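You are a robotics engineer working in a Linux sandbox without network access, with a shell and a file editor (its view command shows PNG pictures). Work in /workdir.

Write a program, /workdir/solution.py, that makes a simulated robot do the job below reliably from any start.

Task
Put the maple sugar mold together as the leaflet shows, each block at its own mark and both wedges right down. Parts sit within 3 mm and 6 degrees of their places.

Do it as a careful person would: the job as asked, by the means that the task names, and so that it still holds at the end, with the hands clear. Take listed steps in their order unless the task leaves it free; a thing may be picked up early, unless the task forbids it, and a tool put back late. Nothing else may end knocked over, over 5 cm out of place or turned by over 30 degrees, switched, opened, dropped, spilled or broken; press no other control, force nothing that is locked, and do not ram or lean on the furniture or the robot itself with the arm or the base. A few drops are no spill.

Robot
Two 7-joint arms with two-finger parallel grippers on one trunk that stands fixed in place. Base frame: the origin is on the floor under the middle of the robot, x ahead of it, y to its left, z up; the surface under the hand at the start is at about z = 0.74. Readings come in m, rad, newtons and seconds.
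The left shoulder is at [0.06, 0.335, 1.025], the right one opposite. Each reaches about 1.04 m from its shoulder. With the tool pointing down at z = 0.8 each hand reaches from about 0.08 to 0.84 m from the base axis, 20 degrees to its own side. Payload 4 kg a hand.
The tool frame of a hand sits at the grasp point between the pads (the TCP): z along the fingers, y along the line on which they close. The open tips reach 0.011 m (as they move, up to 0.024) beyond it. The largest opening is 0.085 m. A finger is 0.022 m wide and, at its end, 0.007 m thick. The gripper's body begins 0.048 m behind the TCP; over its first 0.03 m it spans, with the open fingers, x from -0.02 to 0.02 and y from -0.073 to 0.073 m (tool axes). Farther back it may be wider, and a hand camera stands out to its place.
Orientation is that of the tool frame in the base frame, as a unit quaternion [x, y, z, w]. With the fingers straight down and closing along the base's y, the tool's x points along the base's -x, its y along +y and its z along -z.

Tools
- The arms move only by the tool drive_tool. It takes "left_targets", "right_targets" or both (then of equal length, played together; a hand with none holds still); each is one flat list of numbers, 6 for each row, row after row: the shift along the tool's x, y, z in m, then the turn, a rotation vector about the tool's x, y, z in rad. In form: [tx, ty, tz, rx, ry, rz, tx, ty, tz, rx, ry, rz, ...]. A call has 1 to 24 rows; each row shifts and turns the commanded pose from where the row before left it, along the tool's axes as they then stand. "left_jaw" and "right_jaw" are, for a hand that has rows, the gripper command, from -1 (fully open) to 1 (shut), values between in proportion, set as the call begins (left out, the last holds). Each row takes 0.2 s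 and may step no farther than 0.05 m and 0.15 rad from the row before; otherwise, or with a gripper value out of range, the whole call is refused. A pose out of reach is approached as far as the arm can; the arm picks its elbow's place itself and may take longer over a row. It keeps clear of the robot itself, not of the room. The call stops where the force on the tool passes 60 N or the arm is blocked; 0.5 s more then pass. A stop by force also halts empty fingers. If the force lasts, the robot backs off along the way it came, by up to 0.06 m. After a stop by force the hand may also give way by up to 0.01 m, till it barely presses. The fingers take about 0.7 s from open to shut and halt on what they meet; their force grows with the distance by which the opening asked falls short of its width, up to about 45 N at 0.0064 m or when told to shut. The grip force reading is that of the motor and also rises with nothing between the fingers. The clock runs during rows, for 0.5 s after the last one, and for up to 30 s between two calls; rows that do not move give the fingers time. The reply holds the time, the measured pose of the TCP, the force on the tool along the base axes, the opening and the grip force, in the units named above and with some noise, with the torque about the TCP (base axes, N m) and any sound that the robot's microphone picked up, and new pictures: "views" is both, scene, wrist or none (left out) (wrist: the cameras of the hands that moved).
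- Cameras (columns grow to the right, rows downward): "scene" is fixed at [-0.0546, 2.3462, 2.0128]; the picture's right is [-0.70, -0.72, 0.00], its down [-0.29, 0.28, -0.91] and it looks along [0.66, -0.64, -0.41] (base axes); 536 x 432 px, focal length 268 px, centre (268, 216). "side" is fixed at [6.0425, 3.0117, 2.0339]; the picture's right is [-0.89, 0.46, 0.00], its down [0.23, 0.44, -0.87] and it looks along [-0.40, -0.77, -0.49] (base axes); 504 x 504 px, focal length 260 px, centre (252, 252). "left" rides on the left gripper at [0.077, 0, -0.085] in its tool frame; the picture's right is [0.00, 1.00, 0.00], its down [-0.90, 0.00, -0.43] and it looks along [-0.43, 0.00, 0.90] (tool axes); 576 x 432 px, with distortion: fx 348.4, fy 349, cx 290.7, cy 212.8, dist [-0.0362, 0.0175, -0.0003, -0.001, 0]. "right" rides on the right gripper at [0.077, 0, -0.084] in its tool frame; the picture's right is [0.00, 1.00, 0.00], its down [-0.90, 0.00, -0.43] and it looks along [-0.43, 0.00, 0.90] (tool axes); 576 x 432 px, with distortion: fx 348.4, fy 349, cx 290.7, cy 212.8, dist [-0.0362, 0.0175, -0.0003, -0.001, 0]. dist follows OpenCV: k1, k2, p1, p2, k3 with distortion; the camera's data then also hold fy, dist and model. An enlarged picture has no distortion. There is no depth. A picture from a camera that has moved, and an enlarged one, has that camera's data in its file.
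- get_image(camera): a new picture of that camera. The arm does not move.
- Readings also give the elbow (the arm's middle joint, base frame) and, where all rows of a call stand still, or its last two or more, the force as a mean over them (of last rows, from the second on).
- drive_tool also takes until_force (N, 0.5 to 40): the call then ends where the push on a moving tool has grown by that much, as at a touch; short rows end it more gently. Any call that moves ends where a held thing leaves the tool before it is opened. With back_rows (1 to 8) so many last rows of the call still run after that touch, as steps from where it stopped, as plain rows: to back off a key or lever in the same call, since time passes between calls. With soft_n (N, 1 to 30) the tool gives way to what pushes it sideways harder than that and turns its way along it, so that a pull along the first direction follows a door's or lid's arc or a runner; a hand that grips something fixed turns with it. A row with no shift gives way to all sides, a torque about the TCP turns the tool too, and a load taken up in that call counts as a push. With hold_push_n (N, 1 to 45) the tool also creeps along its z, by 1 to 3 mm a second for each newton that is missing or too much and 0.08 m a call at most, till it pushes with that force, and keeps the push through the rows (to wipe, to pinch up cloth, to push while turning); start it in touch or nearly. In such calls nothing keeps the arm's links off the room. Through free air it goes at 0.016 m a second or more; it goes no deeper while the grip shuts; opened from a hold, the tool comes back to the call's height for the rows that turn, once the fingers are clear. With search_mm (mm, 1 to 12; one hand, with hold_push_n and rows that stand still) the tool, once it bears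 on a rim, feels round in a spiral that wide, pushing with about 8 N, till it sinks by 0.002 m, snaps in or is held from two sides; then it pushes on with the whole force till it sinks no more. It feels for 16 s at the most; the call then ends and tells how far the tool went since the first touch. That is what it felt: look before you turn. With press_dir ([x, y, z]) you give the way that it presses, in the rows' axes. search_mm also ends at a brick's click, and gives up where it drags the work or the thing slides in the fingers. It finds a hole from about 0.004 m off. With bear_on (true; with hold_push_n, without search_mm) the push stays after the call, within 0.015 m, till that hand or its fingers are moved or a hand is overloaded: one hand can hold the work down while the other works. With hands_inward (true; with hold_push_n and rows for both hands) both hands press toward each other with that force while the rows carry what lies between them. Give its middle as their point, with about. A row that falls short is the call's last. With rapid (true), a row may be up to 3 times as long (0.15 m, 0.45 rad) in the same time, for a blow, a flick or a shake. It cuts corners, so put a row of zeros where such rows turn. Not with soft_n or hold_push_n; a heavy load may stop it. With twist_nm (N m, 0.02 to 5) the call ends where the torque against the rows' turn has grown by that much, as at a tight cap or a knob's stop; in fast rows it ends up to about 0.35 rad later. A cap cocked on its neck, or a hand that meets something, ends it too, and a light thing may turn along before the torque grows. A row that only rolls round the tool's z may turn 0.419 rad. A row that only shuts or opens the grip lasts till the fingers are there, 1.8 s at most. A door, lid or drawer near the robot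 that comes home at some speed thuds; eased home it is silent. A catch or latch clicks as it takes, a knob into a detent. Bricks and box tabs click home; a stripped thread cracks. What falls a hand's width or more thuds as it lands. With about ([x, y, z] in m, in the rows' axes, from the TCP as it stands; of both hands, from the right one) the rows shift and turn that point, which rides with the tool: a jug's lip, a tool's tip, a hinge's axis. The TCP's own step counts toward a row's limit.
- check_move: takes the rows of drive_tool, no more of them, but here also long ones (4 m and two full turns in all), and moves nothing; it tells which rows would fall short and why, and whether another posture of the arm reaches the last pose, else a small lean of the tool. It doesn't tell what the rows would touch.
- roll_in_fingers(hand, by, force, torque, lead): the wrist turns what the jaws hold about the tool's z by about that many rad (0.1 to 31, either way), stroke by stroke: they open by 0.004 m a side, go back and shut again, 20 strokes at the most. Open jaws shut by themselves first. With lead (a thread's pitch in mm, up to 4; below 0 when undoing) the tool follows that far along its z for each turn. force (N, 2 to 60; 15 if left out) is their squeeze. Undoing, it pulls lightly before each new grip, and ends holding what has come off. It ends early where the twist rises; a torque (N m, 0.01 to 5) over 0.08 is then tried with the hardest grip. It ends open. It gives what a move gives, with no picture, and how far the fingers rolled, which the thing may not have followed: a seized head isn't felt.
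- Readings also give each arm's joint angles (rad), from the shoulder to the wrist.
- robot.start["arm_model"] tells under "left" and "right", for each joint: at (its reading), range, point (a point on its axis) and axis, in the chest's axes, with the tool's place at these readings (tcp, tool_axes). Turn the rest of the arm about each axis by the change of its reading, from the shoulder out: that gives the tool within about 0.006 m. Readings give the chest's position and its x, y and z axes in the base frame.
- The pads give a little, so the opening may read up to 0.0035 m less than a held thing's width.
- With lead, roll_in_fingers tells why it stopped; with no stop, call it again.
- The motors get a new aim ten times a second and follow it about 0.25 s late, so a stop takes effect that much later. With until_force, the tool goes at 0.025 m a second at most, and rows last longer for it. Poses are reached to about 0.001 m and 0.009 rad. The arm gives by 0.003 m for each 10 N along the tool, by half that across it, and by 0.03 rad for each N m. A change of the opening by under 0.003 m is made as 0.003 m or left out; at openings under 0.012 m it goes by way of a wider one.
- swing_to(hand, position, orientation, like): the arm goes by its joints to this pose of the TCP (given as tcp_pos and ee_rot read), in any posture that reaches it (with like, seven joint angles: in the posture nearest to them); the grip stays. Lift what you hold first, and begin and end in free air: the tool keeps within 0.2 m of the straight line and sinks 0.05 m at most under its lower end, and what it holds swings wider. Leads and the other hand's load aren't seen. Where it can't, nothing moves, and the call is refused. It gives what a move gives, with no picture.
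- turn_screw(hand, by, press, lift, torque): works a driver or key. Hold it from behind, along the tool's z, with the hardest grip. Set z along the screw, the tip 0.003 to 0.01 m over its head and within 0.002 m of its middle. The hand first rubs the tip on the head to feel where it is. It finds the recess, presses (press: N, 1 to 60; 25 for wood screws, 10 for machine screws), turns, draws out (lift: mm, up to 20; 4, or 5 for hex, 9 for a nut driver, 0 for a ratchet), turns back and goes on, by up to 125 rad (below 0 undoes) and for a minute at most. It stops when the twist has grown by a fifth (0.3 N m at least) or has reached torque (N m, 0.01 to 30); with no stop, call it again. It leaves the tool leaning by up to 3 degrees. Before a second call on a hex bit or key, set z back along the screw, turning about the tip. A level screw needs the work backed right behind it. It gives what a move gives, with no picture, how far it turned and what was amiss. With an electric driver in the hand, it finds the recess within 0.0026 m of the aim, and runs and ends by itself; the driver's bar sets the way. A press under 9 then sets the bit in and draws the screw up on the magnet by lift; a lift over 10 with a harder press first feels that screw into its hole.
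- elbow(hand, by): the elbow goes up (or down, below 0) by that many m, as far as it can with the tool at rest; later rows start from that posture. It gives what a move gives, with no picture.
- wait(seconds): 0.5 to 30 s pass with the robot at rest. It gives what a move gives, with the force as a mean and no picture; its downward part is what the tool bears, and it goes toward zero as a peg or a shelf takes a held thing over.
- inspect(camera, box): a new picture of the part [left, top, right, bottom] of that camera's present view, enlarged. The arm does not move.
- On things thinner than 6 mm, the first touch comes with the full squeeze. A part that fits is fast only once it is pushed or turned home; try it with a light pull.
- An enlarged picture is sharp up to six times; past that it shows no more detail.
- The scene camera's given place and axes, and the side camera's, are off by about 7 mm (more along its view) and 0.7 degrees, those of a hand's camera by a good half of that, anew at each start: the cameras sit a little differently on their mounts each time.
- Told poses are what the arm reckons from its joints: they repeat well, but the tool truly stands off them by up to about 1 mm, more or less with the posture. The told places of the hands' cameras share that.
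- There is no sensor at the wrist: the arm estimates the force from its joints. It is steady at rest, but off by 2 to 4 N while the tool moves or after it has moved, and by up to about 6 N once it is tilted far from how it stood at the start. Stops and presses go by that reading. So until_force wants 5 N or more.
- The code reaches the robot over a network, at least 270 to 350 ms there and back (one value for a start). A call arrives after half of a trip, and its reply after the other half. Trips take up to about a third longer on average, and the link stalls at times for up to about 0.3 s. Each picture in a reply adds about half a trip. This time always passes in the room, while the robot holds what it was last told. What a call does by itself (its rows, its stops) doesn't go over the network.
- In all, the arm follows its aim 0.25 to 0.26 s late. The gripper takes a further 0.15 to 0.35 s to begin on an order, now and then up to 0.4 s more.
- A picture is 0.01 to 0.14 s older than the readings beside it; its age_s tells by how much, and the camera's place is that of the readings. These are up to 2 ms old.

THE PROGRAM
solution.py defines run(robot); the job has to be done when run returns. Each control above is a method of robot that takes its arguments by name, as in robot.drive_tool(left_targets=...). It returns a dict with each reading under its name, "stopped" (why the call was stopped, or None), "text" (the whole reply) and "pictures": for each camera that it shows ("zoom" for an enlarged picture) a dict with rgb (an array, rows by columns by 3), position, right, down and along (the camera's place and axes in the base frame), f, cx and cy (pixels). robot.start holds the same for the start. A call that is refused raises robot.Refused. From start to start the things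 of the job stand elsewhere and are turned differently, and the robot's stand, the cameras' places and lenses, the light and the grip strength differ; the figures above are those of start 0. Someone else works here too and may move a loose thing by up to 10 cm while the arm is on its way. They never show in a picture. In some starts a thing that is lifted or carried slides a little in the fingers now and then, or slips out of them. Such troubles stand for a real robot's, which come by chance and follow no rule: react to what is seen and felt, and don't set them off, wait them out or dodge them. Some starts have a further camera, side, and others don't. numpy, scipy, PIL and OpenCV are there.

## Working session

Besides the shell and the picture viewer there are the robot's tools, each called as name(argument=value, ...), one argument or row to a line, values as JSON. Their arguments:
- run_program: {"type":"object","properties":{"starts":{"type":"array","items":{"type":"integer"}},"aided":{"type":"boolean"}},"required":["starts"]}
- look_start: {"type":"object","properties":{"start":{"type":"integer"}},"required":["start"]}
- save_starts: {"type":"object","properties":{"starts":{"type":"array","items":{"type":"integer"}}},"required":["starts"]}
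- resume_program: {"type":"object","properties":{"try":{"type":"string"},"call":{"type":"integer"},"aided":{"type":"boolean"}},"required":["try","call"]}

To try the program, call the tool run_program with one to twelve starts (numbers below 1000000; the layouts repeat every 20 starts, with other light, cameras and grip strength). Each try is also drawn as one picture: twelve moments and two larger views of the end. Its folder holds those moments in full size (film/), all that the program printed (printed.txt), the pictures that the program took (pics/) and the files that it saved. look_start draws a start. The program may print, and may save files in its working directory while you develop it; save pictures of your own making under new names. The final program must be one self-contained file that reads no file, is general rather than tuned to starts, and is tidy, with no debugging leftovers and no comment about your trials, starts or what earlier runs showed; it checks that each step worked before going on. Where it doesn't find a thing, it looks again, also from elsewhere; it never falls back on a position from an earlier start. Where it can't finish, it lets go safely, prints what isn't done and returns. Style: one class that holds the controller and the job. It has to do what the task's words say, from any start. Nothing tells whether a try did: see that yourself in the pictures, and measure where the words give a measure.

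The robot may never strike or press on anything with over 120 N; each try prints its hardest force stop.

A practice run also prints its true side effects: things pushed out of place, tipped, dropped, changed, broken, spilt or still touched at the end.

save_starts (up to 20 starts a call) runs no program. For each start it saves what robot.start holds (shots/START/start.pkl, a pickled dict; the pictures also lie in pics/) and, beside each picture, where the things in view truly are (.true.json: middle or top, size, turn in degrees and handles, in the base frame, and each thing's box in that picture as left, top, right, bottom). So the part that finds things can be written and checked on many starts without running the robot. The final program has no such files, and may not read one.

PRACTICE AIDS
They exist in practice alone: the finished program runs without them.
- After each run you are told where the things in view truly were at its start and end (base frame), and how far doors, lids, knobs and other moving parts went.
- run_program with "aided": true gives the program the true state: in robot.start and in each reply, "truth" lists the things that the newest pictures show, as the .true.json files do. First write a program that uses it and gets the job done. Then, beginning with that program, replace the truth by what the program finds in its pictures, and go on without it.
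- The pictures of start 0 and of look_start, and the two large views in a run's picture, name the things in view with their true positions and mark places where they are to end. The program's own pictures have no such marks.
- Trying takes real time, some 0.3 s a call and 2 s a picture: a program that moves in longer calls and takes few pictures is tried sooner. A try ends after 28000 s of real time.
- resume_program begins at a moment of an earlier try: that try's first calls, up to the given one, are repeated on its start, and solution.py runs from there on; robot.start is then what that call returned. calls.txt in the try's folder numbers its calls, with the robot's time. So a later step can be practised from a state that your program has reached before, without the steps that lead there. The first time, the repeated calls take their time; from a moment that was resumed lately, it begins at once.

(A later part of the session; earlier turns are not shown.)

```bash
                tools = station.pose @ grasps.poses
                effort = (strain(hand, tools) + strain(hand, raised(tools, station.lift))) / 2 + station.cost
                cost = cost + np.where((tools[:, 2, 2] < -0.55) & (np.abs(tools[:, 2, 1]) < 0.55), effort, np.inf)
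            plans += [Record(cost=cost[index], hand=hand, thing=thing, stations=stations, openings=None,
                             grasp=grasps.poses[index], width=grasps.widths[index])
                      for index in np.argsort(cost)[:400] if np.isfinite(cost[index])]
        return plans

    def make_room(self, plan):
        """Chooses how far to open at each station. Tight room adds to the plan's cost, and none makes it infinite."""
        thing, others, plan.openings = plan.thing, self.bodies(plan.thing), []
        least = -0.001 if thing is self.held[plan.hand] else 0.001
        if room_around(hand_at(plan.width).unpadded, plan.grasp, [(thing.shape, np.eye(4))]) < 0.002 + least:
            plan.cost = np.inf
        for station in plan.stations:
            tool = station.pose @ plan.grasp
            if station.margin and room_around(thing.shape, station.pose, others) < station.margin:
                plan.cost = np.inf
            shut = self.room_for_hand(tool, plan.width, others) if np.isfinite(plan.cost) else -1
            if shut < least:
                plan.cost = np.inf
                return
            rooms = {play: min(shut, *(self.room_for_hand(tool @ shift(z=-back), plan.width + 2 * play, others)
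                                       for back in (0, 0.02)))
                     for play in station.plays if plan.width + 2 * play < WIDEST}
            play = max(rooms, key=lambda play: min(rooms[play], 0.004) + 0.3 * play)
            tight = 400 * max(0.0045 - rooms[play], 0) + 30 * (station.plays[0] - play)
            plan.cost += tight if rooms[play] >= least else np.inf
            plan.openings.append(plan.width + 2 * play)

    def choose(self, plans):
        """The cheapest plan that has room for the hand and that the arm can follow."""
        queue = [(plan.cost, index) for index, plan in enumerate(plans)]
        heapq.heapify(queue)
        asked = 0
        while queue and asked < 12:
            index = heapq.heappop(queue)[1]
            plan = plans[index]
            if plan.openings is None:
                self.make_room(plan)
                if np.isfinite(plan.cost):
                    heapq.heappush(queue, (plan.cost, index))
                continue
            self.park(OTHER[plan.hand])
            asked += 1
            corners = [raised(station.pose @ plan.grasp, height)
                       for station in plan.stations for height in (station.lift, 0, station.lift)]
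            if self.in_reach(plan.hand, corners[:-1]):
                return plan
        return None

    def plan_pass(self, thing, givers):
        """One of the givers' plans, a plan of the other hand that suits a seat, and the thing's pose as they meet."""
        takers = [plan for station in self.seat_stations(thing)
                  for plan in self.plans_with(thing, grasps_for(thing.kind), HANDS, [station])]
        if not givers or not takers:
            return None
        pairs = self.rng.integers((len(givers), len(takers)), size=(20000, 2))
        pairs = [(givers[one], takers[other]) for one, other in np.unique(pairs, axis=0)]
        pairs = [(giver, taker) for giver, taker in pairs if giver.hand != taker.hand]
        pairs.sort(key=lambda pair: pair[0].cost + pair[1].cost + 2 * self.rng.random())
        for giver, taker in pairs[:4000]:
            if not np.isfinite(giver.cost + taker.cost):
                continue
            giving, taking = (hand_at(plan.width + 0.014).whole for plan in (giver, taker))
            if room_around(giving, giver.grasp, [(taking, taker.grasp)], 0.011) < 0.01:
                continue
            for plan in (giver, taker):
                if plan.openings is None:
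                    self.make_room(plan)
            meeting = self.meeting_pose(giver, taker) if np.isfinite(giver.cost + taker.cost) else None
            if meeting is not None:
                return giver, taker, meeting
        return None

    def meeting_pose(self, giver, taker):
        """A pose in the air, low over free table, at which both hands hold the thing at ease."""
        shape, count, others = giver.thing.shape, 8000, self.bodies(giver.thing)
        poses = np.tile(np.eye(4), (count, 1, 1))
        poses[:, :3, :3] = Rotation.from_quat(self.rng.normal(size=(count, 4))).as_matrix()
        middles = self.rng.uniform((0.4, -0.25, self.table + 0.07), (0.66, 0.25, self.table + 0.2), (count, 3))
        poses[:, :3, 3] = middles - poses[:, :3, :3] @ shape.middle
        cost = 8 * middles[:, 2] + (np.abs(apply(inverse(self.base.pose), middles)[:, :2]) < (0.17, 0.1)).all(1)
        for plan in (giver, taker):
            tools = poses @ plan.grasp
            own_side = HANDS[plan.hand] * (wrist_from(plan.hand, tools) + SHOULDER[plan.hand] - middles)[:, 1]
            cost = cost + (strain(plan.hand, tools) + strain(plan.hand, tools @ shift(z=-HOVER))) / 2
            cost = cost + 30 * np.maximum(0.14 - own_side, 0)
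        for pose in poses[np.argsort(cost)[:min(40, np.isfinite(cost).sum())]]:
            rooms = [self.room_for_hand(pose @ plan.grasp @ shift(z=-back), plan.width + 0.014, others)
                     for plan in (giver, taker) for back in (0, HOVER)]
            if min(*rooms, room_around(shape, pose, others), apply(pose, shape.corners)[:, 2].min() - self.table) > 0.02:
                return pose
        return None

    # ------------------------------------------------------------ picking and placing

    def hover_over(self, plan, opening, others):
        """Goes to where the hand sees the thing between its open jaws, and tells the turn by which it was mistaken."""
        poses = [plan.thing.pose @ plan.grasp @ shift(z=-share * HOVER) for share in (1, 0.8, 0.6)]
        self.travel(plan.hand, next((pose for pose in poses if np.isfinite(strain(plan.hand, pose))), poses[-1]), opening)
        return self.see_thing(self.picture(plan.hand), plan.thing, 0.006, others)

    def close_on(self, plan, others):
        """Lines the jaws up by sight, feels forward and shuts them on the thing."""
        hand, thing, opening = plan.hand, plan.thing, self.gap(plan.hand)
        self.settle(hand, thing.pose @ plan.grasp @ shift(z=-0.03))
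        self.see_thing(self.picture(hand), thing, 0.002, others)
        target = thing.pose @ plan.grasp
        self.settle(hand, target @ shift(z=-0.03))
        if self.feel_toward(hand, target, 9, 0.004) > 0.003:
            raise RuntimeError(f'the fingers met something on the way to the {thing.kind}')
        self.set_gap(hand, 0)
        if abs(self.gap(hand) - plan.width + 0.001) > 0.003:
            self.set_gap(hand, opening)
            raise RuntimeError(f'the jaws did not close on the {thing.kind} as they should')
        thing.grip = inverse(self.tool[hand]) @ target @ inverse(plan.grasp)
        thing.grip[1, 3] = inverse(plan.grasp)[1, 3]
        thing.width, thing.troubles, self.held[hand] = plan.width, 0, thing

    def grasp(self, plan):
        """Grips a thing that lies on the table. Tells False if a close look shows that the plan no longer suits it."""
        others, expected = self.bodies(plan.thing), plan.thing.pose
        self.hover_over(plan, plan.openings[0], others)
        distance, angle = apart(expected, plan.thing.pose)
        if distance > 0.005 or angle > 0.12:
            return False
        self.close_on(plan, others)
        return True

    def lift(self, hand):
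        """Lifts the held thing till it is free, and looks how it lies in the fingers."""
        thing, height = self.held[hand], 0.012
        while height < 0.1 and room_around(thing.shape, raised(thing.pose, height), self.bodies()) < 0.006:
            height += 0.006
        self.drive(hand, glide(self.aim[hand], raised(self.aim[hand], height), step=0.008))
        self.see_held(self.picture(hand), thing)

    def let_go(self, hand, gap):
        self.held[hand] = None
        self.set_gap(hand, gap)
        self.back_off(hand, 0.06)

    def fetch(self):
        """Picks up a part for an open seat: in a hold that suits the seat if there is one, else in any hold."""
        wanted = [thing for thing in self.loose() if self.seat_stations(thing)]
        if not wanted:
            raise RuntimeError(f'no part for the {self.open_seats()[0].name} is to be seen')
        mold = [(self.mold_shape(), self.base.pose)]
        wanted = [thing for thing in wanted if room_around(thing.shape, thing.pose, mold) < 0.004] or wanted
        plan = self.choose([plan for thing in wanted for station in self.seat_stations(thing)
                            for plan in self.options(thing, self.pick_station(thing), station)])
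        for thing in wanted if not plan else ():
            picks = self.options(thing, self.pick_station(thing))
            passing = self.plan_pass(thing, picks)
            plan = passing and self.choose([passing[0]]) or self.choose([pick for pick in picks if pick.cost < np.inf])
            if plan:
                break
        if not plan:
            raise RuntimeError(f'the {wanted[0].kind} cannot be gripped where it lies')
        if self.grasp(plan):
            self.lift(plan.hand)

    def deliver(self, hand):
        """Sets the held part into a seat. If the hold suits none, the other hand takes it, or it is put down."""
        thing = self.held[hand]
        if thing.troubles < 2:
            plan = self.choose([plan for station in self.seat_stations(thing) for plan in self.options(thing, station)])
            if plan:
                return self.set_in(plan)
            passing = self.plan_pass(thing, self.options(thing))
            if passing:
                return self.hand_over(*passing)
        self.put_down(hand)

    def hand_over(self, giver, taker, meeting):
        thing = giver.thing
        self.park(taker.hand)
        self.travel(giver.hand, meeting @ giver.grasp)
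        self.see_held(self.picture(giver.hand), thing)
        others = self.bodies() + self.hand_body(giver.hand)
        mistake = self.hover_over(taker, taker.width + 0.016, others)
        taker.grasp, thing.grip = inverse(mistake) @ taker.grasp, inverse(self.tool[giver.hand]) @ thing.pose
        self.close_on(taker, others)
        self.let_go(giver.hand, giver.width + 0.012)
        self.park(giver.hand)
        self.see_held(self.picture(taker.hand), thing)

    def put_down(self, hand):
        """Sets the held thing on a free part of the table."""
        thing = self.held[hand]
        plan = self.choose([plan for station in self.table_stations(thing) for plan in self.options(thing, station)])
        if not plan:
            raise RuntimeError(f'there is no place to put the {thing.kind} down')
        target = plan.stations[0].pose @ plan.grasp
        self.travel(hand, raised(target, 0.03))
        self.feel_toward(hand, raised(target, -0.006), 7, 0.004)
        self.let_go(hand, plan.openings[0])
        self.trouble_spot = thing.pose[:3, 3]

    def sight(self, hand, seat):
        view = self.picture(hand)
        self.see_held(view, self.held[hand])
        self.see_mold(view, seat)

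    def insert(self, hand, seat):
        """Lowers the held part through the seat's gates, lining it up by sight at each and feeling its way down."""
        thing, (push, proud) = self.held[hand], FITS[seat.kind]

        def tool_for(height, x=0, y=0):
            return shift(*self.base.pose[:3, :3] @ (x, y, height)) @ self.seat_pose(seat) @ inverse(thing.grip)

        def reached(floor):
            self.sight(hand, seat)
            return self.offset_from(seat, thing)[:, 2].mean() < max(floor, 0) + proud

        self.travel(hand, tool_for(seat.gates[0, 0] + 0.018, *seat.gates[0, 1:]))
        self.sight(hand, seat)
        for (height, *aside), floor in zip(seat.gates, [*(seat.gates[1:, 0] + 0.004), -0.002 - push / 4000]):
            for number in range(3):
                if number or height == seat.gates[0, 0]:
                    self.settle(hand, tool_for(height + 0.005, *aside))
                    self.sight(hand, seat)
                self.settle(hand, tool_for(height + 0.004, *aside))
                self.feel_toward(hand, tool_for(floor, *aside), push)
                if reached(floor):
                    break
                self.feel_round(hand)
                if reached(floor):
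                    break
            else:
                raise RuntimeError(f'the {seat.name} does not go in')

    def set_in(self, plan):
        """Sets the held part into the plan's seat, lets go and checks that it sits there."""
        hand, thing, (station,) = plan.hand, plan.thing, plan.stations
        thing.grip, thing.pose = thing.grip @ station.same, thing.pose @ station.same
        self.insert(hand, station.seat)
        self.let_go(hand, plan.openings[0])
        view = self.picture(hand)
        self.see_mold(view, station.seat)
        fit = fit_pose([view], thing.shape, thing.pose, [0.0015] * 3 + [0.015] * 3, self.bodies(thing))
        thing.pose = fit.pose
        if fit.support < 0.5 or not self.sits_in(station.seat, thing):
            raise RuntimeError(f'the {station.seat.name} does not sit right')
        self.mark_seated(thing, station.seat)
        self.setbacks = 0

    # ------------------------------------------------------------ the base

    def base_strain(self, pose):
        """How far the seats would lie beyond easy reach of the hands on their parts' sides, with the base so."""
        worst = 0.0
        for seat in itertools.chain(*self.steps):
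            side = np.mean([thing.pose[1, 3] for thing in self.things if thing.kind == seat.kind] or [0])
            offset = (pose @ seat.pose)[:2, 3] - SHOULDER['left' if side > 0 else 'right'][:2]
            worst = max(worst, np.linalg.norm(offset) - 0.67)
        return worst

    def draw_base_near(self):
        """Slides the base by its end wall to where all its seats are within easy reach."""
        base, start, others = self.base, self.base.pose, self.bodies(*self.mold())
        needed = min(0.012, room_around(base.shape, start, others) - 0.001)
        self.base_moves += 1

        def clear(one, other):
            return all(room_around(base.shape, pose, others) > needed for pose in glide(one, other, None, 0.02, 0.1))

        def somewhere(middle, spread):
            x, y, yaw = self.rng.normal(middle, spread)
            return nudged(start, [x - start[0, 3], y - start[1, 3], 0, 0, 0, yaw])

        ends = [somewhere((0.48, 0.0, 0), (0.06, 0.05, 0.4)) for _ in range(800)]
        ends = [end for end in ends if self.base_strain(end) <= 0 and self.room_to_edge(base.shape, end) > 0.025]
        ends.sort(key=lambda end: np.dot(apart(start, end), (1, 0.1)))
        ends = [end for end in ends if room_around(base.shape, end, others) > 0.02][:25]
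        stops = [start] + [somewhere((start[0, 3] - 0.05, start[1, 3], 0), (0.05, 0.015, 0.25)) for _ in range(60)]
        ways = ((stop, end) for stop in stops if clear(start, stop) for end in ends if clear(stop, end))
        for stop, end in itertools.islice(ways, 6):
            goal = Record(pose=end, lift=0.04, plays=(0.005, 0.003), margin=None, cost=0)
            plan = self.choose(self.options(base, self.pick_station(base), goal))
            if plan:
                if self.grasp(plan):
                    self.slide_base(plan, [stop, end])
                return

    def slide_base(self, plan, corners):
        hand, base = plan.hand, self.base
        tools = [self.aim[hand], *(corner @ inverse(base.pose) @ self.aim[hand] for corner in corners)]
        try:
            self.held[hand] = None
            self.drive(hand, [pose for ends in zip(tools, tools[1:]) for pose in glide(*ends, None, 0.01, 0.04)])
        finally:
            self.move_mold(self.tool[hand] @ base.grip)
            self.let_go(hand, plan.openings[1])
        self.see_mold(self.picture(hand))

    # ------------------------------------------------------------ the whole job

    def recover(self):
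        """Backs off from where something went wrong, and looks until everything is accounted for again."""
        spot, self.trouble_spot = self.trouble_spot, None
        for hand in (self.active, OTHER[self.active]):
            if self.tool[hand][2, 3] < self.table + 0.13:
                self.back_off(hand, 0.06)
        views = self.look_round(spot) if self.base else []
        if self.mold_lost or set(self.missing()) - set(FITTINGS):
            self.survey(views)

    def advance(self):
        """Does what the state of things calls for next."""
        holders = [hand for hand in HANDS if self.held[hand]]
        if self.trouble_spot is not None:
            self.recover()
        elif self.mold_lost:
            self.survey()
            if self.mold_lost:
                raise RuntimeError('the base is not to be seen')
        elif holders:
            self.deliver(holders[0])
        elif len(self.mold()) == 1 and self.base_moves < 3 and self.base_strain(self.base.pose) > 0.015:
            self.draw_base_near()
        else:
            self.fetch()

    def build(self):
        for _ in range(120):
            if not self.open_seats() or self.setbacks > 6:
                break
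            try:
                self.advance()
            except (RuntimeError, self.robot.Refused) as trouble:
                print(f'Setback: {trouble}.')
                self.setbacks += 1
                self.trouble_spot = (self.tool[self.active] @ shift(z=0.03))[:3, 3]
                for thing in filter(None, self.held.values()):
                    thing.troubles += 1
        for hand in HANDS:
            self.park(hand)


def run(robot):
    MoldBuilder(robot).build()
E
cat > dev/debug_tail.py <<'E'


# ======== development only
import pickle, time, traceback, sys
np.set_printoptions(precision=2, suppress=True, linewidth=200)
K6 = np.array([1e3] * 3 + [1 / DEG] * 3)
LOG = open('log.txt', 'w')
def log(*a): _print(*a, file=LOG, flush=True)
_print = print
def print(*a, **k):
    _print(*a, **k); log('SAID', *a)
    if sys.exc_info()[0]: log('   at', ' < '.join('%s:%d' % (f.name, f.lineno) for f in traceback.extract_tb(sys.exc_info()[2])[::-1] if f.name != 'g'))
STATE = Record(n=0, calls=0, view=None, job=None, depth=0, drops=0)
def wrap_method(name, before=None, after=None):
    f = getattr(MoldBuilder, name)
    def g(self, *a, **k):
        if before: before(self, *a, **k)
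        t = time.process_time()
        r = f(self, *a, **k)
        if after: after(self, r, time.process_time() - t, *a, **k)
        return r
    setattr(MoldBuilder, name, g)
def snap(self):
    v = STATE.view
    if v is not None:
        pickle.dump(dict(camera=v.camera, tool=v.tool, focal=v.focal, centre=v.centre, hand=v.hand, gap=STATE.gap, mount=self.mount[v.hand],
                         bodies=[(t.kind, t.pose.copy(), t.seat.name if t.seat else None) for t in self.things]), open('v%03d.pkl' % v.n, 'wb'))
def after_picture(self, v, dt, hand):
    STATE.n += 1; v.n = STATE.n; STATE.view = v; STATE.gap = self.gap(hand); snap(self)
    log('  pic', v.n, hand)
wrap_method('picture', after=after_picture)
_fit = fit_pose
FITLOG = []
def fit_pose(views, shape, guess, spread, others=(), search=True):
    r = _fit(views, shape, guess, spread, others, search)
    if STATE.depth == 0: FITLOG.append((shape.kind, r))
    return r
def before_see(self, *a): FITLOG.clear(); STATE.before = {id(t): t.pose for t in self.things}
def after_see(self, r, dt, view, thing=None, *a):
    snap(self)
    t = thing if hasattr(thing, 'shape') else self.base
    f = next((f for k, f in FITLOG if np.allclose(f.pose, t.pose, atol=1e-7)), FITLOG[0][1])
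    log('    see', t.kind, '%.2f' % f.support, f.count, 'n%d' % len(FITLOG), twist_between(STATE.before[id(t)], t.pose) * K6)
for _n in ('see_thing', 'see_held', 'see_mold'): wrap_method(_n, before_see, after_see)
def quiet(self, *a): STATE.depth += 1; STATE.before = {id(t): t.pose for t in self.things}; STATE.keep = list(self.things)
def loud(self, r, dt, *a):
    STATE.depth -= 1; snap(self)
    log('STOCK %.0fs' % dt, 'missing', self.missing(), 'lost', self.mold_lost, 'table %.4f' % self.table)
    for t in self.things:
        if id(t) not in STATE.before or max(apart(STATE.before[id(t)], t.pose) / np.array([.003, .06])) > 1:
            log('    +', t.kind, apply(t.pose, t.shape.middle) * 1e3, Rotation.from_matrix(t.pose[:3, :3]).as_euler('ZYX', True).round(0), t.seat.name if t.seat else '')
wrap_method('take_stock', quiet, loud)
def after_choose(self, p, dt, options):
    if p is None: return log('CHOOSE none of', len(options), '%.1fs' % dt)
    log('CHOOSE', describe(p), 'of', len(options), '%.1fs' % dt)
def describe(p):
    return ' '.join(map(str, (p.thing.kind, p.hand, [s.seat.name for s in p.stations if hasattr(s, 'seat')], 'cost %.2f' % p.cost, 'tip', (p.grasp @ shift(z=tip_depth(p.width)))[:3, 3] * 1e3, 'dir', p.grasp[:3, 2],
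        'w %.0f' % (p.width * 1e3), np.round(np.array(p.openings) * 1e3), 'lean', np.round([np.arccos(-(s.pose @ p.grasp)[2, 2]) / DEG for s in p.stations]))))
wrap_method('choose', after=after_choose)
wrap_method('plan_pass', after=lambda self, r, dt, *a: log('PASS %.1fs' % dt, *((describe(r[0]), '\n   ->', describe(r[1]), '\n   at', r[2][:3, 3], [(r[2] @ p.grasp)[:3, 2] for p in r[:2]]) if r else ['none'])))
wrap_method('in_reach', after=lambda self, r, dt, *a: r or log('  not in reach'))
def after_sight(self, r, dt, hand, seat):
    o = self.offset_from(seat, self.held[hand]) * 1e3; log('   offset', o.min(0), o.max(0))
wrap_method('sight', after=after_sight)
def after_seated(self, r, dt, t, s):
    snap(self); o = self.offset_from(s, t) * 1e3; log('SEATED', s.name, o.min(0), o.max(0))
wrap_method('mark_seated', after=after_seated)
for _n in ('recover', 'put_down', 'hand_over', 'survey'): wrap_method(_n, before=lambda self, *a, n=_n: log(n.upper()))
def after_aim(self, r, dt, hand, asked):
    R, k = self.readings, STATE.last
    log('  drive t%.0f' % R['t'], hand[0], len(k[hand + '_targets']) // 6, 'err', twist_between(asked, self.tool[hand]) * K6, 'F', np.array(R[hand + '_wrist_force']).round(1), 'gap %.1f' % (self.gap(hand) * 1e3), 'q7 %.1f' % R[hand + '_joint angles'][6],
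        'SEARCH' if 'search_mm' in k else 'uf%d' % k['until_force'] if 'until_force' in k else '', R['stopped'] or '', [l for l in R['text'].split('\n') if 'sound' in l.lower() or 'heard' in l.lower()] or '')
wrap_method('follow_aim', after=after_aim)
class Counting:
    def __init__(self, robot): self.robot = robot; self.start = robot.start; self.Refused = robot.Refused
    def __getattr__(self, name):
        def call(**k):
            STATE.calls += 1; STATE.last = k
            return getattr(self.robot, name)(**k)
        return call
def checkpoint(self, *a):
    log('CHECKPOINT', STATE.calls)
    state = {k: v for k, v in vars(self).items() if k not in ('robot', 'readings')}
    shapes = [vars(t).pop('shape') for t in self.things]
    pickle.dump((state, STATE.calls, STATE.n), open('state%d.pkl' % STATE.calls, 'wb'))
    for t, s in zip(self.things, shapes): t.shape = s
wrap_method('advance', before=checkpoint)
def run(robot):
    robot = Counting(robot)
    if RESUME:
        job = MoldBuilder.__new__(MoldBuilder); job.robot = robot
        state, STATE.calls, STATE.n = pickle.load(open(RESUME, 'rb')); vars(job).update(state); job.steps = leaflet_steps()
        seats = {s.name: s for s in itertools.chain(*job.steps)}
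        for t in job.things: t.shape = SHAPES[t.kind]; t.seat = t.seat and seats[t.seat.name]
        job.note(robot.wait(seconds=0.5))
    else:
        job = MoldBuilder(robot)
    try:
        job.build()
    except Exception as e:
        log(traceback.format_exc()); print('CRASH', repr(e))
    print('seated', sum(bool(t.seat) for t in job.things), 't', job.readings['t'], 'cpu %.0f' % time.process_time())
E
cat > dev/lg.sh <<'E'
#!/bin/sh
f=$(ls -d /workdir/runs/$(printf %03d $1)_start$2)/log.txt
sed -e 's/stopped in row \([0-9]*\) ([a-z]* hand): the force on the tool changed by as much.*/TOUCH\1/' -e 's/; the commanded pose.*//' -e 's/stopped in row [0-9]* ([a-z]* hand)://' -e 's/ gap / g/' -e 's/  */ /g' -e 's/\[ /[/g' $f | cut -c1-230
E
sed -i 's/camera=cam,told=cam,/camera=cam,told=cam,shares=None,/; s/H=make_shape(smooth/H=make_shape("hand",smooth/; s/v.hand_bodies=\[(H,v.tool)\]/v.hand_bodies=[(H,v.tool)]; v.shares=None/; s/v=Record(rgb=rgb,image=cv2.GaussianBlur(rgb.astype(np.float32),(0,0),0.7),\*\*p)/v=Record(rgb=rgb,shares=None,image=cv2.GaussianBlur(rgb.astype(np.float32),(0,0),0.7),**p)/' dev/common.py
dev/make.sh && python -m pyflakes solution.py 2>&1 | head
```

```text
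1686 solution.py
python3.13: No module named pyflakes
```

run_program(
  starts=[2,9],
)

```text
start 2: the program ran to its end; ended at 1646 s after 835 calls; force stops 0; side effects: none; picture: runs/015_start2/film.png
truly, at the start (base frame, m): mold base middle [0.583, -0.117, 0.771], turned 179.0 degrees; tree block middle [0.476, -0.469, 0.76], turned 178.0 degrees; heart block middle [0.516, -0.282, 0.757], turned 90.0 degrees; star block middle [0.507, -0.405, 0.76], turned -90.0 degrees; divider middle [0.61, -0.345, 0.783], turned -90.0 degrees; divider middle [0.61, -0.405, 0.783], turned -90.0 degrees; divider middle [0.61, -0.465, 0.783], turned -90.0 degrees; mold side middle [0.485, 0.2, 0.773], turned -90.0 degrees; yoke middle [0.62, 0.337, 0.768], turned -43.0 degrees; wedge middle [0.66, 0.235, 0.781], turned -90.0 degrees; mold side middle [0.537, 0.2, 0.773], turned 90.0 degrees; yoke middle [0.692, 0.076, 0.751], turned -132.0 degrees; wedge middle [0.66, 0.165, 0.781], turned -90.0 degrees; mold frame board middle [0.575, 0.2, 0.76], turned -90.0 degrees; mold print board middle [0.565, -0.405, 0.752], turned -90.0 degrees
truly, at the end (base frame, m): mold base middle [0.486, -0.078, 0.771], turned -175.0 degrees; tree block middle [0.545, -0.076, 0.767], turned -175.0 degrees; heart block middle [0.487, -0.082, 0.767], turned -175.0 degrees; star block middle [0.429, -0.086, 0.767], turned -175.0 degrees; divider middle [0.4, -0.09, 0.788], turned -175.0 degrees; divider middle [0.458, -0.084, 0.788], turned -175.0 degrees; divider middle [0.516, -0.079, 0.788], turned 5.0 degrees; mold side middle [0.484, -0.044, 0.78], turned -175.0 degrees; yoke middle [0.599, -0.067, 0.793], turned -175.0 degrees; wedge middle [0.442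, 0.09, 0.746], turned 9.0 degrees; mold side middle [0.49, -0.118, 0.78], turned 5.0 degrees; yoke middle [0.368, -0.037, 0.788], turned -171.0 degrees; wedge middle [0.595, -0.02, 0.804], turned -175.0 degrees; battery charger middle [0.46, 0.68, 0.89], turned 90.0 degrees; mold print board middle [0.565, -0.405, 0.752], turned -90.0 degrees; mold frame board middle [0.575, 0.2, 0.76], turned -90.0 degrees
Setback: the heart slipped out of the left hand.
Setback: the yoke slipped out of the left hand.
Setback: the tree-end wedge does not sit right.
Setback: the star-end wedge does not sit right.
Setback: the star-end wedge does not go in.
Setback: the star-end wedge does not go in.
Setback: the wedge slipped out of the right hand.
Setback: the wedge cannot be gripped where it lies.
Setback: the star-end wedge does not sit right.
seated 11 t 1646.2 cpu 146

start 9: the program ran to its end; ended at 2318 s after 1088 calls; force stops 0; side effects: none; picture: runs/015_start9/film.png
truly, at the start (base frame, m): mold base middle [0.669, -0.018, 0.771], turned 163.0 degrees; tree block middle [0.525, -0.383, 0.749], turned 110.0 degrees; heart block middle [0.553, -0.202, 0.757], turned 96.0 degrees; star block middle [0.574, -0.273, 0.76], turned -114.0 degrees; divider middle [0.714, -0.237, 0.783], turned -85.0 degrees; divider middle [0.718, -0.296, 0.783], turned -85.0 degrees; divider middle [0.723, -0.356, 0.783], turned -85.0 degrees; mold side middle [0.58, 0.309, 0.773], turned -92.0 degrees; yoke middle [0.743, 0.432, 0.768], turned 150.0 degrees; wedge middle [0.757, 0.337, 0.781], turned -92.0 degrees; mold side middle [0.632, 0.307, 0.773], turned 88.0 degrees; yoke middle [0.75, 0.151, 0.768], turned -124.0 degrees; wedge middle [0.754,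 0.267, 0.781], turned -92.0 degrees; mold frame board middle [0.67, 0.305, 0.76], turned -92.0 degrees; mold print board middle [0.674, -0.3, 0.752], turned -85.0 degrees
truly, at the end (base frame, m): mold base middle [0.532, 0.029, 0.771], turned 161.0 degrees; tree block middle [0.587, 0.008, 0.767], turned 161.0 degrees; heart block middle [0.532, 0.026, 0.767], turned 161.0 degrees; star block middle [0.477, 0.045, 0.767], turned 162.0 degrees; divider middle [0.449, 0.054, 0.788], turned -19.0 degrees; divider middle [0.504, 0.035, 0.788], turned -19.0 degrees; divider middle [0.559, 0.017, 0.788], turned -19.0 degrees; mold side middle [0.519, -0.009, 0.78], turned -19.0 degrees; yoke middle [0.723, -0.007, 0.782], turned -19.0 degrees; wedge middle [0.44, 0.11, 0.787], turned 162.0 degrees; mold side middle [0.543, 0.061, 0.78], turned 161.0 degrees; yoke middle [0.478, 0.22, 0.762], turned 172.0 degrees; wedge middle [0.518, 0.428, 0.746], turned -172.0 degrees; battery charger middle [0.56, 0.78, 0.89], turned 90.0 degrees; mold frame board middle [0.67, 0.305, 0.76], turned -92.0 degrees; mold print board middle [0.674, -0.3, 0.752], turned -85.0 degrees
Setback: the star slipped out of the right hand.
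Setback: the yoke slipped out of the left hand.
Setback: the tree-end wedge does not sit right.
Setback: the tree-end wedge does not sit right.
Setback: the star-end wedge does not sit right.
Setback: the mold is not where it was.
Setback: the wedge slipped out of the left hand.
Setback: the star-end wedge does not sit right.
Setback: the wedge cannot be gripped where it lies.
seated 10 t 2317.6 cpu 434
```

```bash
cd /workdir && ls runs | tail -5 && wc -l src/*.py && dev/lg.sh 15 2 | tail -150
```

```text
013_start8
014_start8
014_start9
015_start2
015_start9
  197 src/a_geom.py
  252 src/b_parts.py
  117 src/c_vision.py
  234 src/d_search.py
  783 src/e_job.py
 1583 total
 see wedge 0.90 165 n1 [0.14 -0.05 0.17 -0.09 0.02 -0.08]
 drive t1414 r 1 err [-0.26 -0.17 -0.15 -0. -0.08 0.27] F [2.6 1.6 -1.4] g44.5 q7 -0.7 
 drive t1416 r 8 err [-0.62 -0.8 0.13 0.05 -0.06 -0.39] F [0.6 1.3 -0.7] g44.5 q7 -0.7 uf9 
 drive t1418 r 1 err [0.4 0.46 2.21 0.02 -0.19 -0.2 ] F [0.9 2.6 3.1] g22.8 q7 -0.7 
 drive t1419 r 3 err [-0.48 0.47 -0.43 0.02 0.03 -0.12] F [0.5 1.8 -1.3] g22.8 q7 -0.7 
 pic 174 right
 see wedge 0.82 173 n1 [-3.41 -2.92 0.45 0.29 0.61 -4.04]
CHECKPOINT 724
CHOOSE none of 0 0.0s
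PASS 0.4s none
PUT_DOWN
 not in reach
 not in reach
 not in reach
CHOOSE wedge right [] cost 4.56 tip [-0.34 6.19 47.96] dir [-0.04 -0.87 -0.49] w 22 [34.] lean [30.] of 152 0.0s
 drive t1426 r 9 err [-0.44 -0.44 -0.59 0.11 -0.15 -0.03] F [2. 0.8 -1.7] g22.4 q7 -0.9 
 drive t1428 r 9 err [-0.14 0.46 6.41 0.11 -0.15 -0.03] F [-0.8 0.9 0.7] g22.4 q7 -0.9 uf7 TOUCH9
 drive t1430 r 1 err [0.2 -0.1 0.1 -0. 0. -0. ] F [-0.6 0.7 0.5] g34.0 q7 -0.9 
 drive t1432 r 6 err [0.14 0.9 -0.12 -0. 0. -0. ] F [1.6 0.2 -1.6] g34.0 q7 -0.9 
CHECKPOINT 732
RECOVER
 drive t1434 r 6 err [-0.36 0.3 -0.42 -0. 0. -0. ] F [0.1 -0.4 0.9] g34.0 q7 -0.9 
 drive t1438 r 14 err [0.55 -0.35 0.63 -0.39 0.35 -0.01] F [-1.6 -0.2 -0.6] g85.3 q7 -1.6 
 pic 175 right
 drive t1443 r 11 err [0.04 -0.4 -0.82 0.09 0.42 -0.07] F [0. -2.2 -3. ] g85.3 q7 -2.9 
 pic 176 right
 drive t1451 r 24 err [0.04 0.18 0.22 -0.45 0.06 0.05] F [-1.3 0.4 -2. ] g85.3 q7 0.3 
 drive t1455 r 18 err [0.13 0.33 0.83 -0.22 0.17 -0.09] F [-1.5 0.8 -1.8] g85.3 q7 2.3 
 pic 177 right
STOCK 1s missing {} lost False table 0.7402
 + wedge [703.14 -439.76 746.04] [-172. 8. 86.] 
CHECKPOINT 743
CHOOSE none of 92 0.1s
PASS 2.6s none
CHOOSE wedge right [] cost 2.62 tip [0. -0.5 48.87] dir [0. -0.97 -0.26] w 22 [36.] lean [14.] of 162 0.0s
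 drive t1462 r 6 err [-0.16 -0.13 0.54 0.12 -0.04 0.06] F [0.8 0.6 -1.2] g35.7 q7 2.1 
 pic 178 right
 see wedge 0.88 186 n4 [0.58 -1.61 -2.04 0.32 0.84 0.17]
 drive t1466 r 4 err [0.42 0.56 -0.28 0.13 0.05 0.01] F [-0.1 -0.3 -0.3] g35.7 q7 2.2 
 pic 179 right
 see wedge 0.83 186 n1 [-0.17 0.34 0.27 0.05 0.15 -0.05]
 drive t1469 r 1 err [0.29 -0.04 -0.34 0.09 -0.26 0.07] F [-0.1 -0.3 -0.5] g35.7 q7 2.2 
 drive t1471 r 8 err [-0.63 -0.15 -0.16 0.06 0.24 0.1 ] F [-1.7 1.2 -0.7] g35.7 q7 2.2 uf9 
 drive t1473 r 1 err [-0.4 -0.22 0.67 0.05 0.19 0.08] F [-1.5 1.3 -0.5] g22.1 q7 2.2 
 drive t1474 r 2 err [0.18 -0.37 0.74 0.04 0.15 0.07] F [-1.4 1.2 -1. ] g22.1 q7 2.2 
 pic 180 right
 see wedge 0.85 161 n1 [-1.1 0.27 3.47 -0.25 -0.36 -0.22]
CHECKPOINT 756
CHOOSE none of 0 0.0s
PASS 0.5s none
PUT_DOWN
CHOOSE wedge right [] cost 4.71 tip [-0.39 -3.05 48.11] dir [0.01 -0.97 -0.25] w 22 [34.] lean [15.] of 168 0.1s
 drive t1480 r 10 err [0.19 0.37 0.54 -0.16 0.26 -0.12] F [0.2 0.3 -0.8] g22.1 q7 2.1 
 drive t1483 r 10 err [0.19 0.57 6.04 -0.08 -0.27 0.2 ] F [0.4 -1. -2. ] g22.1 q7 2.2 uf7 TOUCH10
 drive t1485 r 1 err [0.1 -0.1 0. -0. 0. 0. ] F [0.5 -1.2 -2.5] g33.7 q7 2.2 
 drive t1486 r 5 err [0.22 -0.59 0.29 0.1 -0.05 0.01] F [0.1 1.8 -2.9] g33.7 q7 2.1 
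CHECKPOINT 761
RECOVER
 drive t1488 r 6 err [0.27 -0.19 -0.42 -0.1 0.05 -0.01] F [-0.8 0.3 -2. ] g33.7 q7 2.0 
 drive t1494 r 24 err [0.32 -0.36 -0.38 -0.12 0.18 -0.52] F [0.2 0.7 -1.4] g84.7 q7 -0.1 
 drive t1497 r 10 err [0.04 -0.1 -0.87 0.04 -0.01 -0.13] F [-1.4 0.8 -0.1] g84.7 q7 -1.1 
 pic 181 right
 drive t1502 r 12 err [0.04 -0.77 -0.91 -0.11 0.06 -0.31] F [-2. 0.9 -2.2] g84.7 q7 -2.5 
 pic 182 right
 drive t1510 r 24 err [1.14 0.35 -0.02 0.16 0.04 -0.18] F [-1.1 1.8 -0.6] g84.7 q7 0.1 
 drive t1514 r 19 err [0.74 -0.3 -0.57 -0.04 0.24 -0. ] F [-1.7 -0.7 -1.1] g84.7 q7 2.1 
 pic 183 right
STOCK 3s missing {} lost False table 0.7402
 + wedge [514.74 -210.59 745.82] [-143. 3. 85.] 
CHECKPOINT 773
CHOOSE none of 184 0.4s
PASS 2.7s none
CHOOSE wedge right [] cost 1.71 tip [0. -0.5 49. ] dir [0. -1. 0.] w 22 [44.] lean [6.] of 294 0.0s
 drive t1528 r 24 err [0.35 -0.99 0.26 0.14 0.27 -0.36] F [-2.5 1.4 -1. ] g43.9 q7 -0.3 
 drive t1529 r 3 err [-0.11 -0.13 -0.34 -0.09 0.46 0.03] F [-0.7 2.3 -1.4] g43.9 q7 -0.5 
 pic 184 right
 see wedge 0.90 193 n4 [0.5 -0.35 0.51 -0.21 0.37 0.01]
 drive t1533 r 4 err [-0.22 -0.8 -0.31 0.12 0.1 -0.24] F [-1. 1. -0.1] g43.9 q7 -0.4 
 pic 185 right
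 see wedge 0.91 193 n1 [0.17 0.09 0.28 -0.06 0.12 0.04]
 drive t1536 r 1 err [-0.38 -0.73 -0.41 0.18 -0.01 -0.28] F [-1. 1.1 -0.1] g43.9 q7 -0.4 
 drive t1538 r 8 err [0.06 -0.53 0.56 0.18 -0.01 -0.28] F [-1.9 -0.5 -1. ] g43.5 q7 -0.4 uf9 
 drive t1540 r 1 err [-0.05 -0.53 0.44 0.15 -0.02 0.03] F [-1.7 -0.6 -0.9] g22.1 q7 -0.4 
 drive t1541 r 2 err [0.06 0.28 0.56 0.12 -0.02 0.03] F [-2.2 0.3 -1.4] g22.1 q7 -0.4 
 pic 186 right
 see wedge 0.85 169 n1 [0.48 -0.12 0.62 -0.53 0.45 -0.06]
CHECKPOINT 787
CHOOSE none of 0 0.0s
PASS 0.4s none
PUT_DOWN
CHOOSE wedge right [] cost 2.74 tip [0.42 -0.4 48.95] dir [-0.01 -1. 0. ] w 22 [34.] lean [1.] of 161 0.0s
 drive t1548 r 17 err [0.16 0.15 0.31 0.16 0.16 0. ] F [1.2 -1.2 -1. ] g22.1 q7 1.1 
 drive t1551 r 10 err [0.16 -0.75 6.51 0.16 0.16 0. ] F [-0.5 -0.9 -0.5] g22.1 q7 1.1 uf7 TOUCH10
 drive t1553 r 1 err [0. 0. 0. 0. 0. 0.] F [-0.4 -0.9 -0.5] g33.7 q7 1.1 
 drive t1554 r 5 err [0.08 0.52 1.01 -0.1 -0.05 0. ] F [-1.4 -1.5 -1. ] g33.7 q7 1.0 
CHECKPOINT 792
RECOVER
 drive t1557 r 6 err [0.43 0.11 0.41 -0. 0. -0. ] F [-1.7 2.6 -2.8] g33.7 q7 1.0 
 drive t1563 r 23 err [0.13 1.11 0.53 -0.36 -0.29 -0.06] F [-0.8 0.8 -1.5] g85.3 q7 -1.4 
 pic 187 right
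 drive t1568 r 12 err [0.34 0.47 -0.71 -0.39 0.28 -0.17] F [-0.5 0.3 -1. ] g85.3 q7 -2.5 
 pic 188 right
 drive t1575 r 24 err [-0.17 0.61 -0.74 -0.24 -0.16 -0.03] F [-2.3 0.3 -1.1] g85.3 q7 0.1 
 drive t1580 r 19 err [-0.12 1.02 -0.97 -0.27 -0.23 0.16] F [-0.1 -0.4 -0.6] g85.3 q7 2.1 
 pic 189 right
STOCK 2s missing {} lost False table 0.7402
 + wedge [486.54 -205.4 746.44] [-35. -0. 85.] 
CHECKPOINT 803
CHOOSE wedge right ['star-end wedge'] cost 7.37 tip [0. 1.14 50.14] dir [0. -0.71 -0.71] w 22 [44. 32.] lean [40. 42.] of 92 0.1s
 drive t1590 r 24 err [-0.07 0.58 -0.57 0.01 0.26 -0.01] F [-2.4 -0.2 -0.8] g43.9 q7 0.1 
 drive t1594 r 17 err [-0.77 0.55 -0.07 0.03 0. 0.03] F [-3.1 0. -1. ] g43.9 q7 -0.2 
 pic 190 right
 see wedge 0.93 174 n4 [1.15 1.38 -2.26 -0.98 0.78 -0.16]
 drive t1598 r 4 err [0.1 0.44 0.12 0.07 -0.12 -0.04] F [-2.6 1.6 -1.2] g43.9 q7 -0.3 
 pic 191 right
 see wedge 0.91 140 n1 [0.39 -0.21 0.45 -0.17 0.1 -0.04]
 drive t1601 r 1 err [-0.62 0.27 -0.42 0.23 -0.22 0.01] F [-2.5 1.5 -1.2] g43.9 q7 -0.3 
 drive t1603 r 8 err [-0.87 -0.07 0.19 -0.11 0.13 0.09] F [-2.6 0.9 -1.8] g43.9 q7 -0.3 uf9 
 drive t1605 r 1 err [-0.7 -0.15 0.45 0.05 0.06 0.09] F [-2.6 0.9 -1.8] g22.1 q7 -0.3 
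 drive t1606 r 2 err [-0.76 -0.02 -0.24 -0.1 0.09 0.05] F [-3. 0.5 -1. ] g22.1 q7 -0.3 
 pic 192 right
 see wedge 0.86 94 n1 [0.14 -0.78 0.58 0.74 0.08 0.23]
CHECKPOINT 817
CHOOSE wedge right ['star-end wedge'] cost 2.69 tip [-0.73 1.52 50.2 ] dir [0.01 -0.71 -0.7 ] w 22 [32.] lean [43.] of 2 0.0s
 drive t1617 r 24 err [0.1 0.85 0.15 -0.04 0.07 -0.19] F [-1.6 0.6 -1.3] g22.1 q7 -1.6 
 drive t1620 r 9 err [-0.78 0.37 -0.44 -0.16 0.05 0.05] F [-4.1 1.4 -2.3] g22.1 q7 -2.3 
 pic 193 right
 see wedge 0.90 86 n11 [-1.6 15.45 -4.81 14.75 1.22 -0.24]
 see base 0.72 547 n2 [-0.03 -0.17 0.79 0.44 -0.13 -0.01]
 offset [0.55 -16.45 49.04] [0.71 -2.08 52.86]
 drive t1624 r 6 err [-0.02 0.11 0.33 -0.19 0. -0.02] F [-2.9 0.7 0.2] g22.1 q7 -2.5 
 pic 194 right
 see wedge 0.91 87 n1 [-0.08 0.05 0.02 0.12 0.15 0.12]
 see base 0.70 829 n2 [-0.12 0.59 0.07 0.08 -0. -0.09]
 offset [0.31 0.06 44.91] [0.71 0.26 45.08]
 drive t1627 r 1 err [-0.33 0.12 -0.09 -0. -0.12 -0.02] F [-2.6 0.6 -0.2] g22.1 q7 -2.5 
 drive t1632 r 24 err [-0.13 1.96 4.76 -0.25 -0.22 0.04] F [-1.9 -1.3 8.6] g22.1 q7 -2.5 uf25 
 drive t1634 r 3 err [-0.33 2.56 5.86 0.01 -0.27 -0.06] F [-3. 1.1 12.2] g22.1 q7 -2.5 uf25 
 pic 195 right
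 see wedge 0.93 60 n11 [0.6 -12.99 0.9 -4.12 -0.38 -0.3 ]
 see base 0.63 501 n3 [0.01 0.17 -0.54 -0.01 0.09 -0.03]
 offset [0.15 6.96 -2.68] [0.31 11.35 -1.5 ]
 drive t1639 r 1 err [0.5 -1.4 -0.3 -0.09 0.23 0.06] F [-3.3 0.7 -0.5] g31.6 q7 -2.5 
 drive t1641 r 6 err [-0.46 -2.22 -4.91 0.01 -0.16 -0.04] F [-3.2 1.1 -2.2] g31.6 q7 -2.4 
 pic 196 right
 see base 0.67 1362 n3 [0.04 0.18 0.48 -0.08 -0.04 -0.06]
SAID Setback: the star-end wedge does not sit right.
 at set_in:1485 < deliver:1410 < advance:1560 < build:1571
 drive t1646 r 11 err [0.6 0.1 -0.4 0.16 0.44 0.1 ] F [-2.6 -1.9 -1.5] g31.6 q7 -1.7 
SAID seated 11 t 1646.2 cpu 146
```

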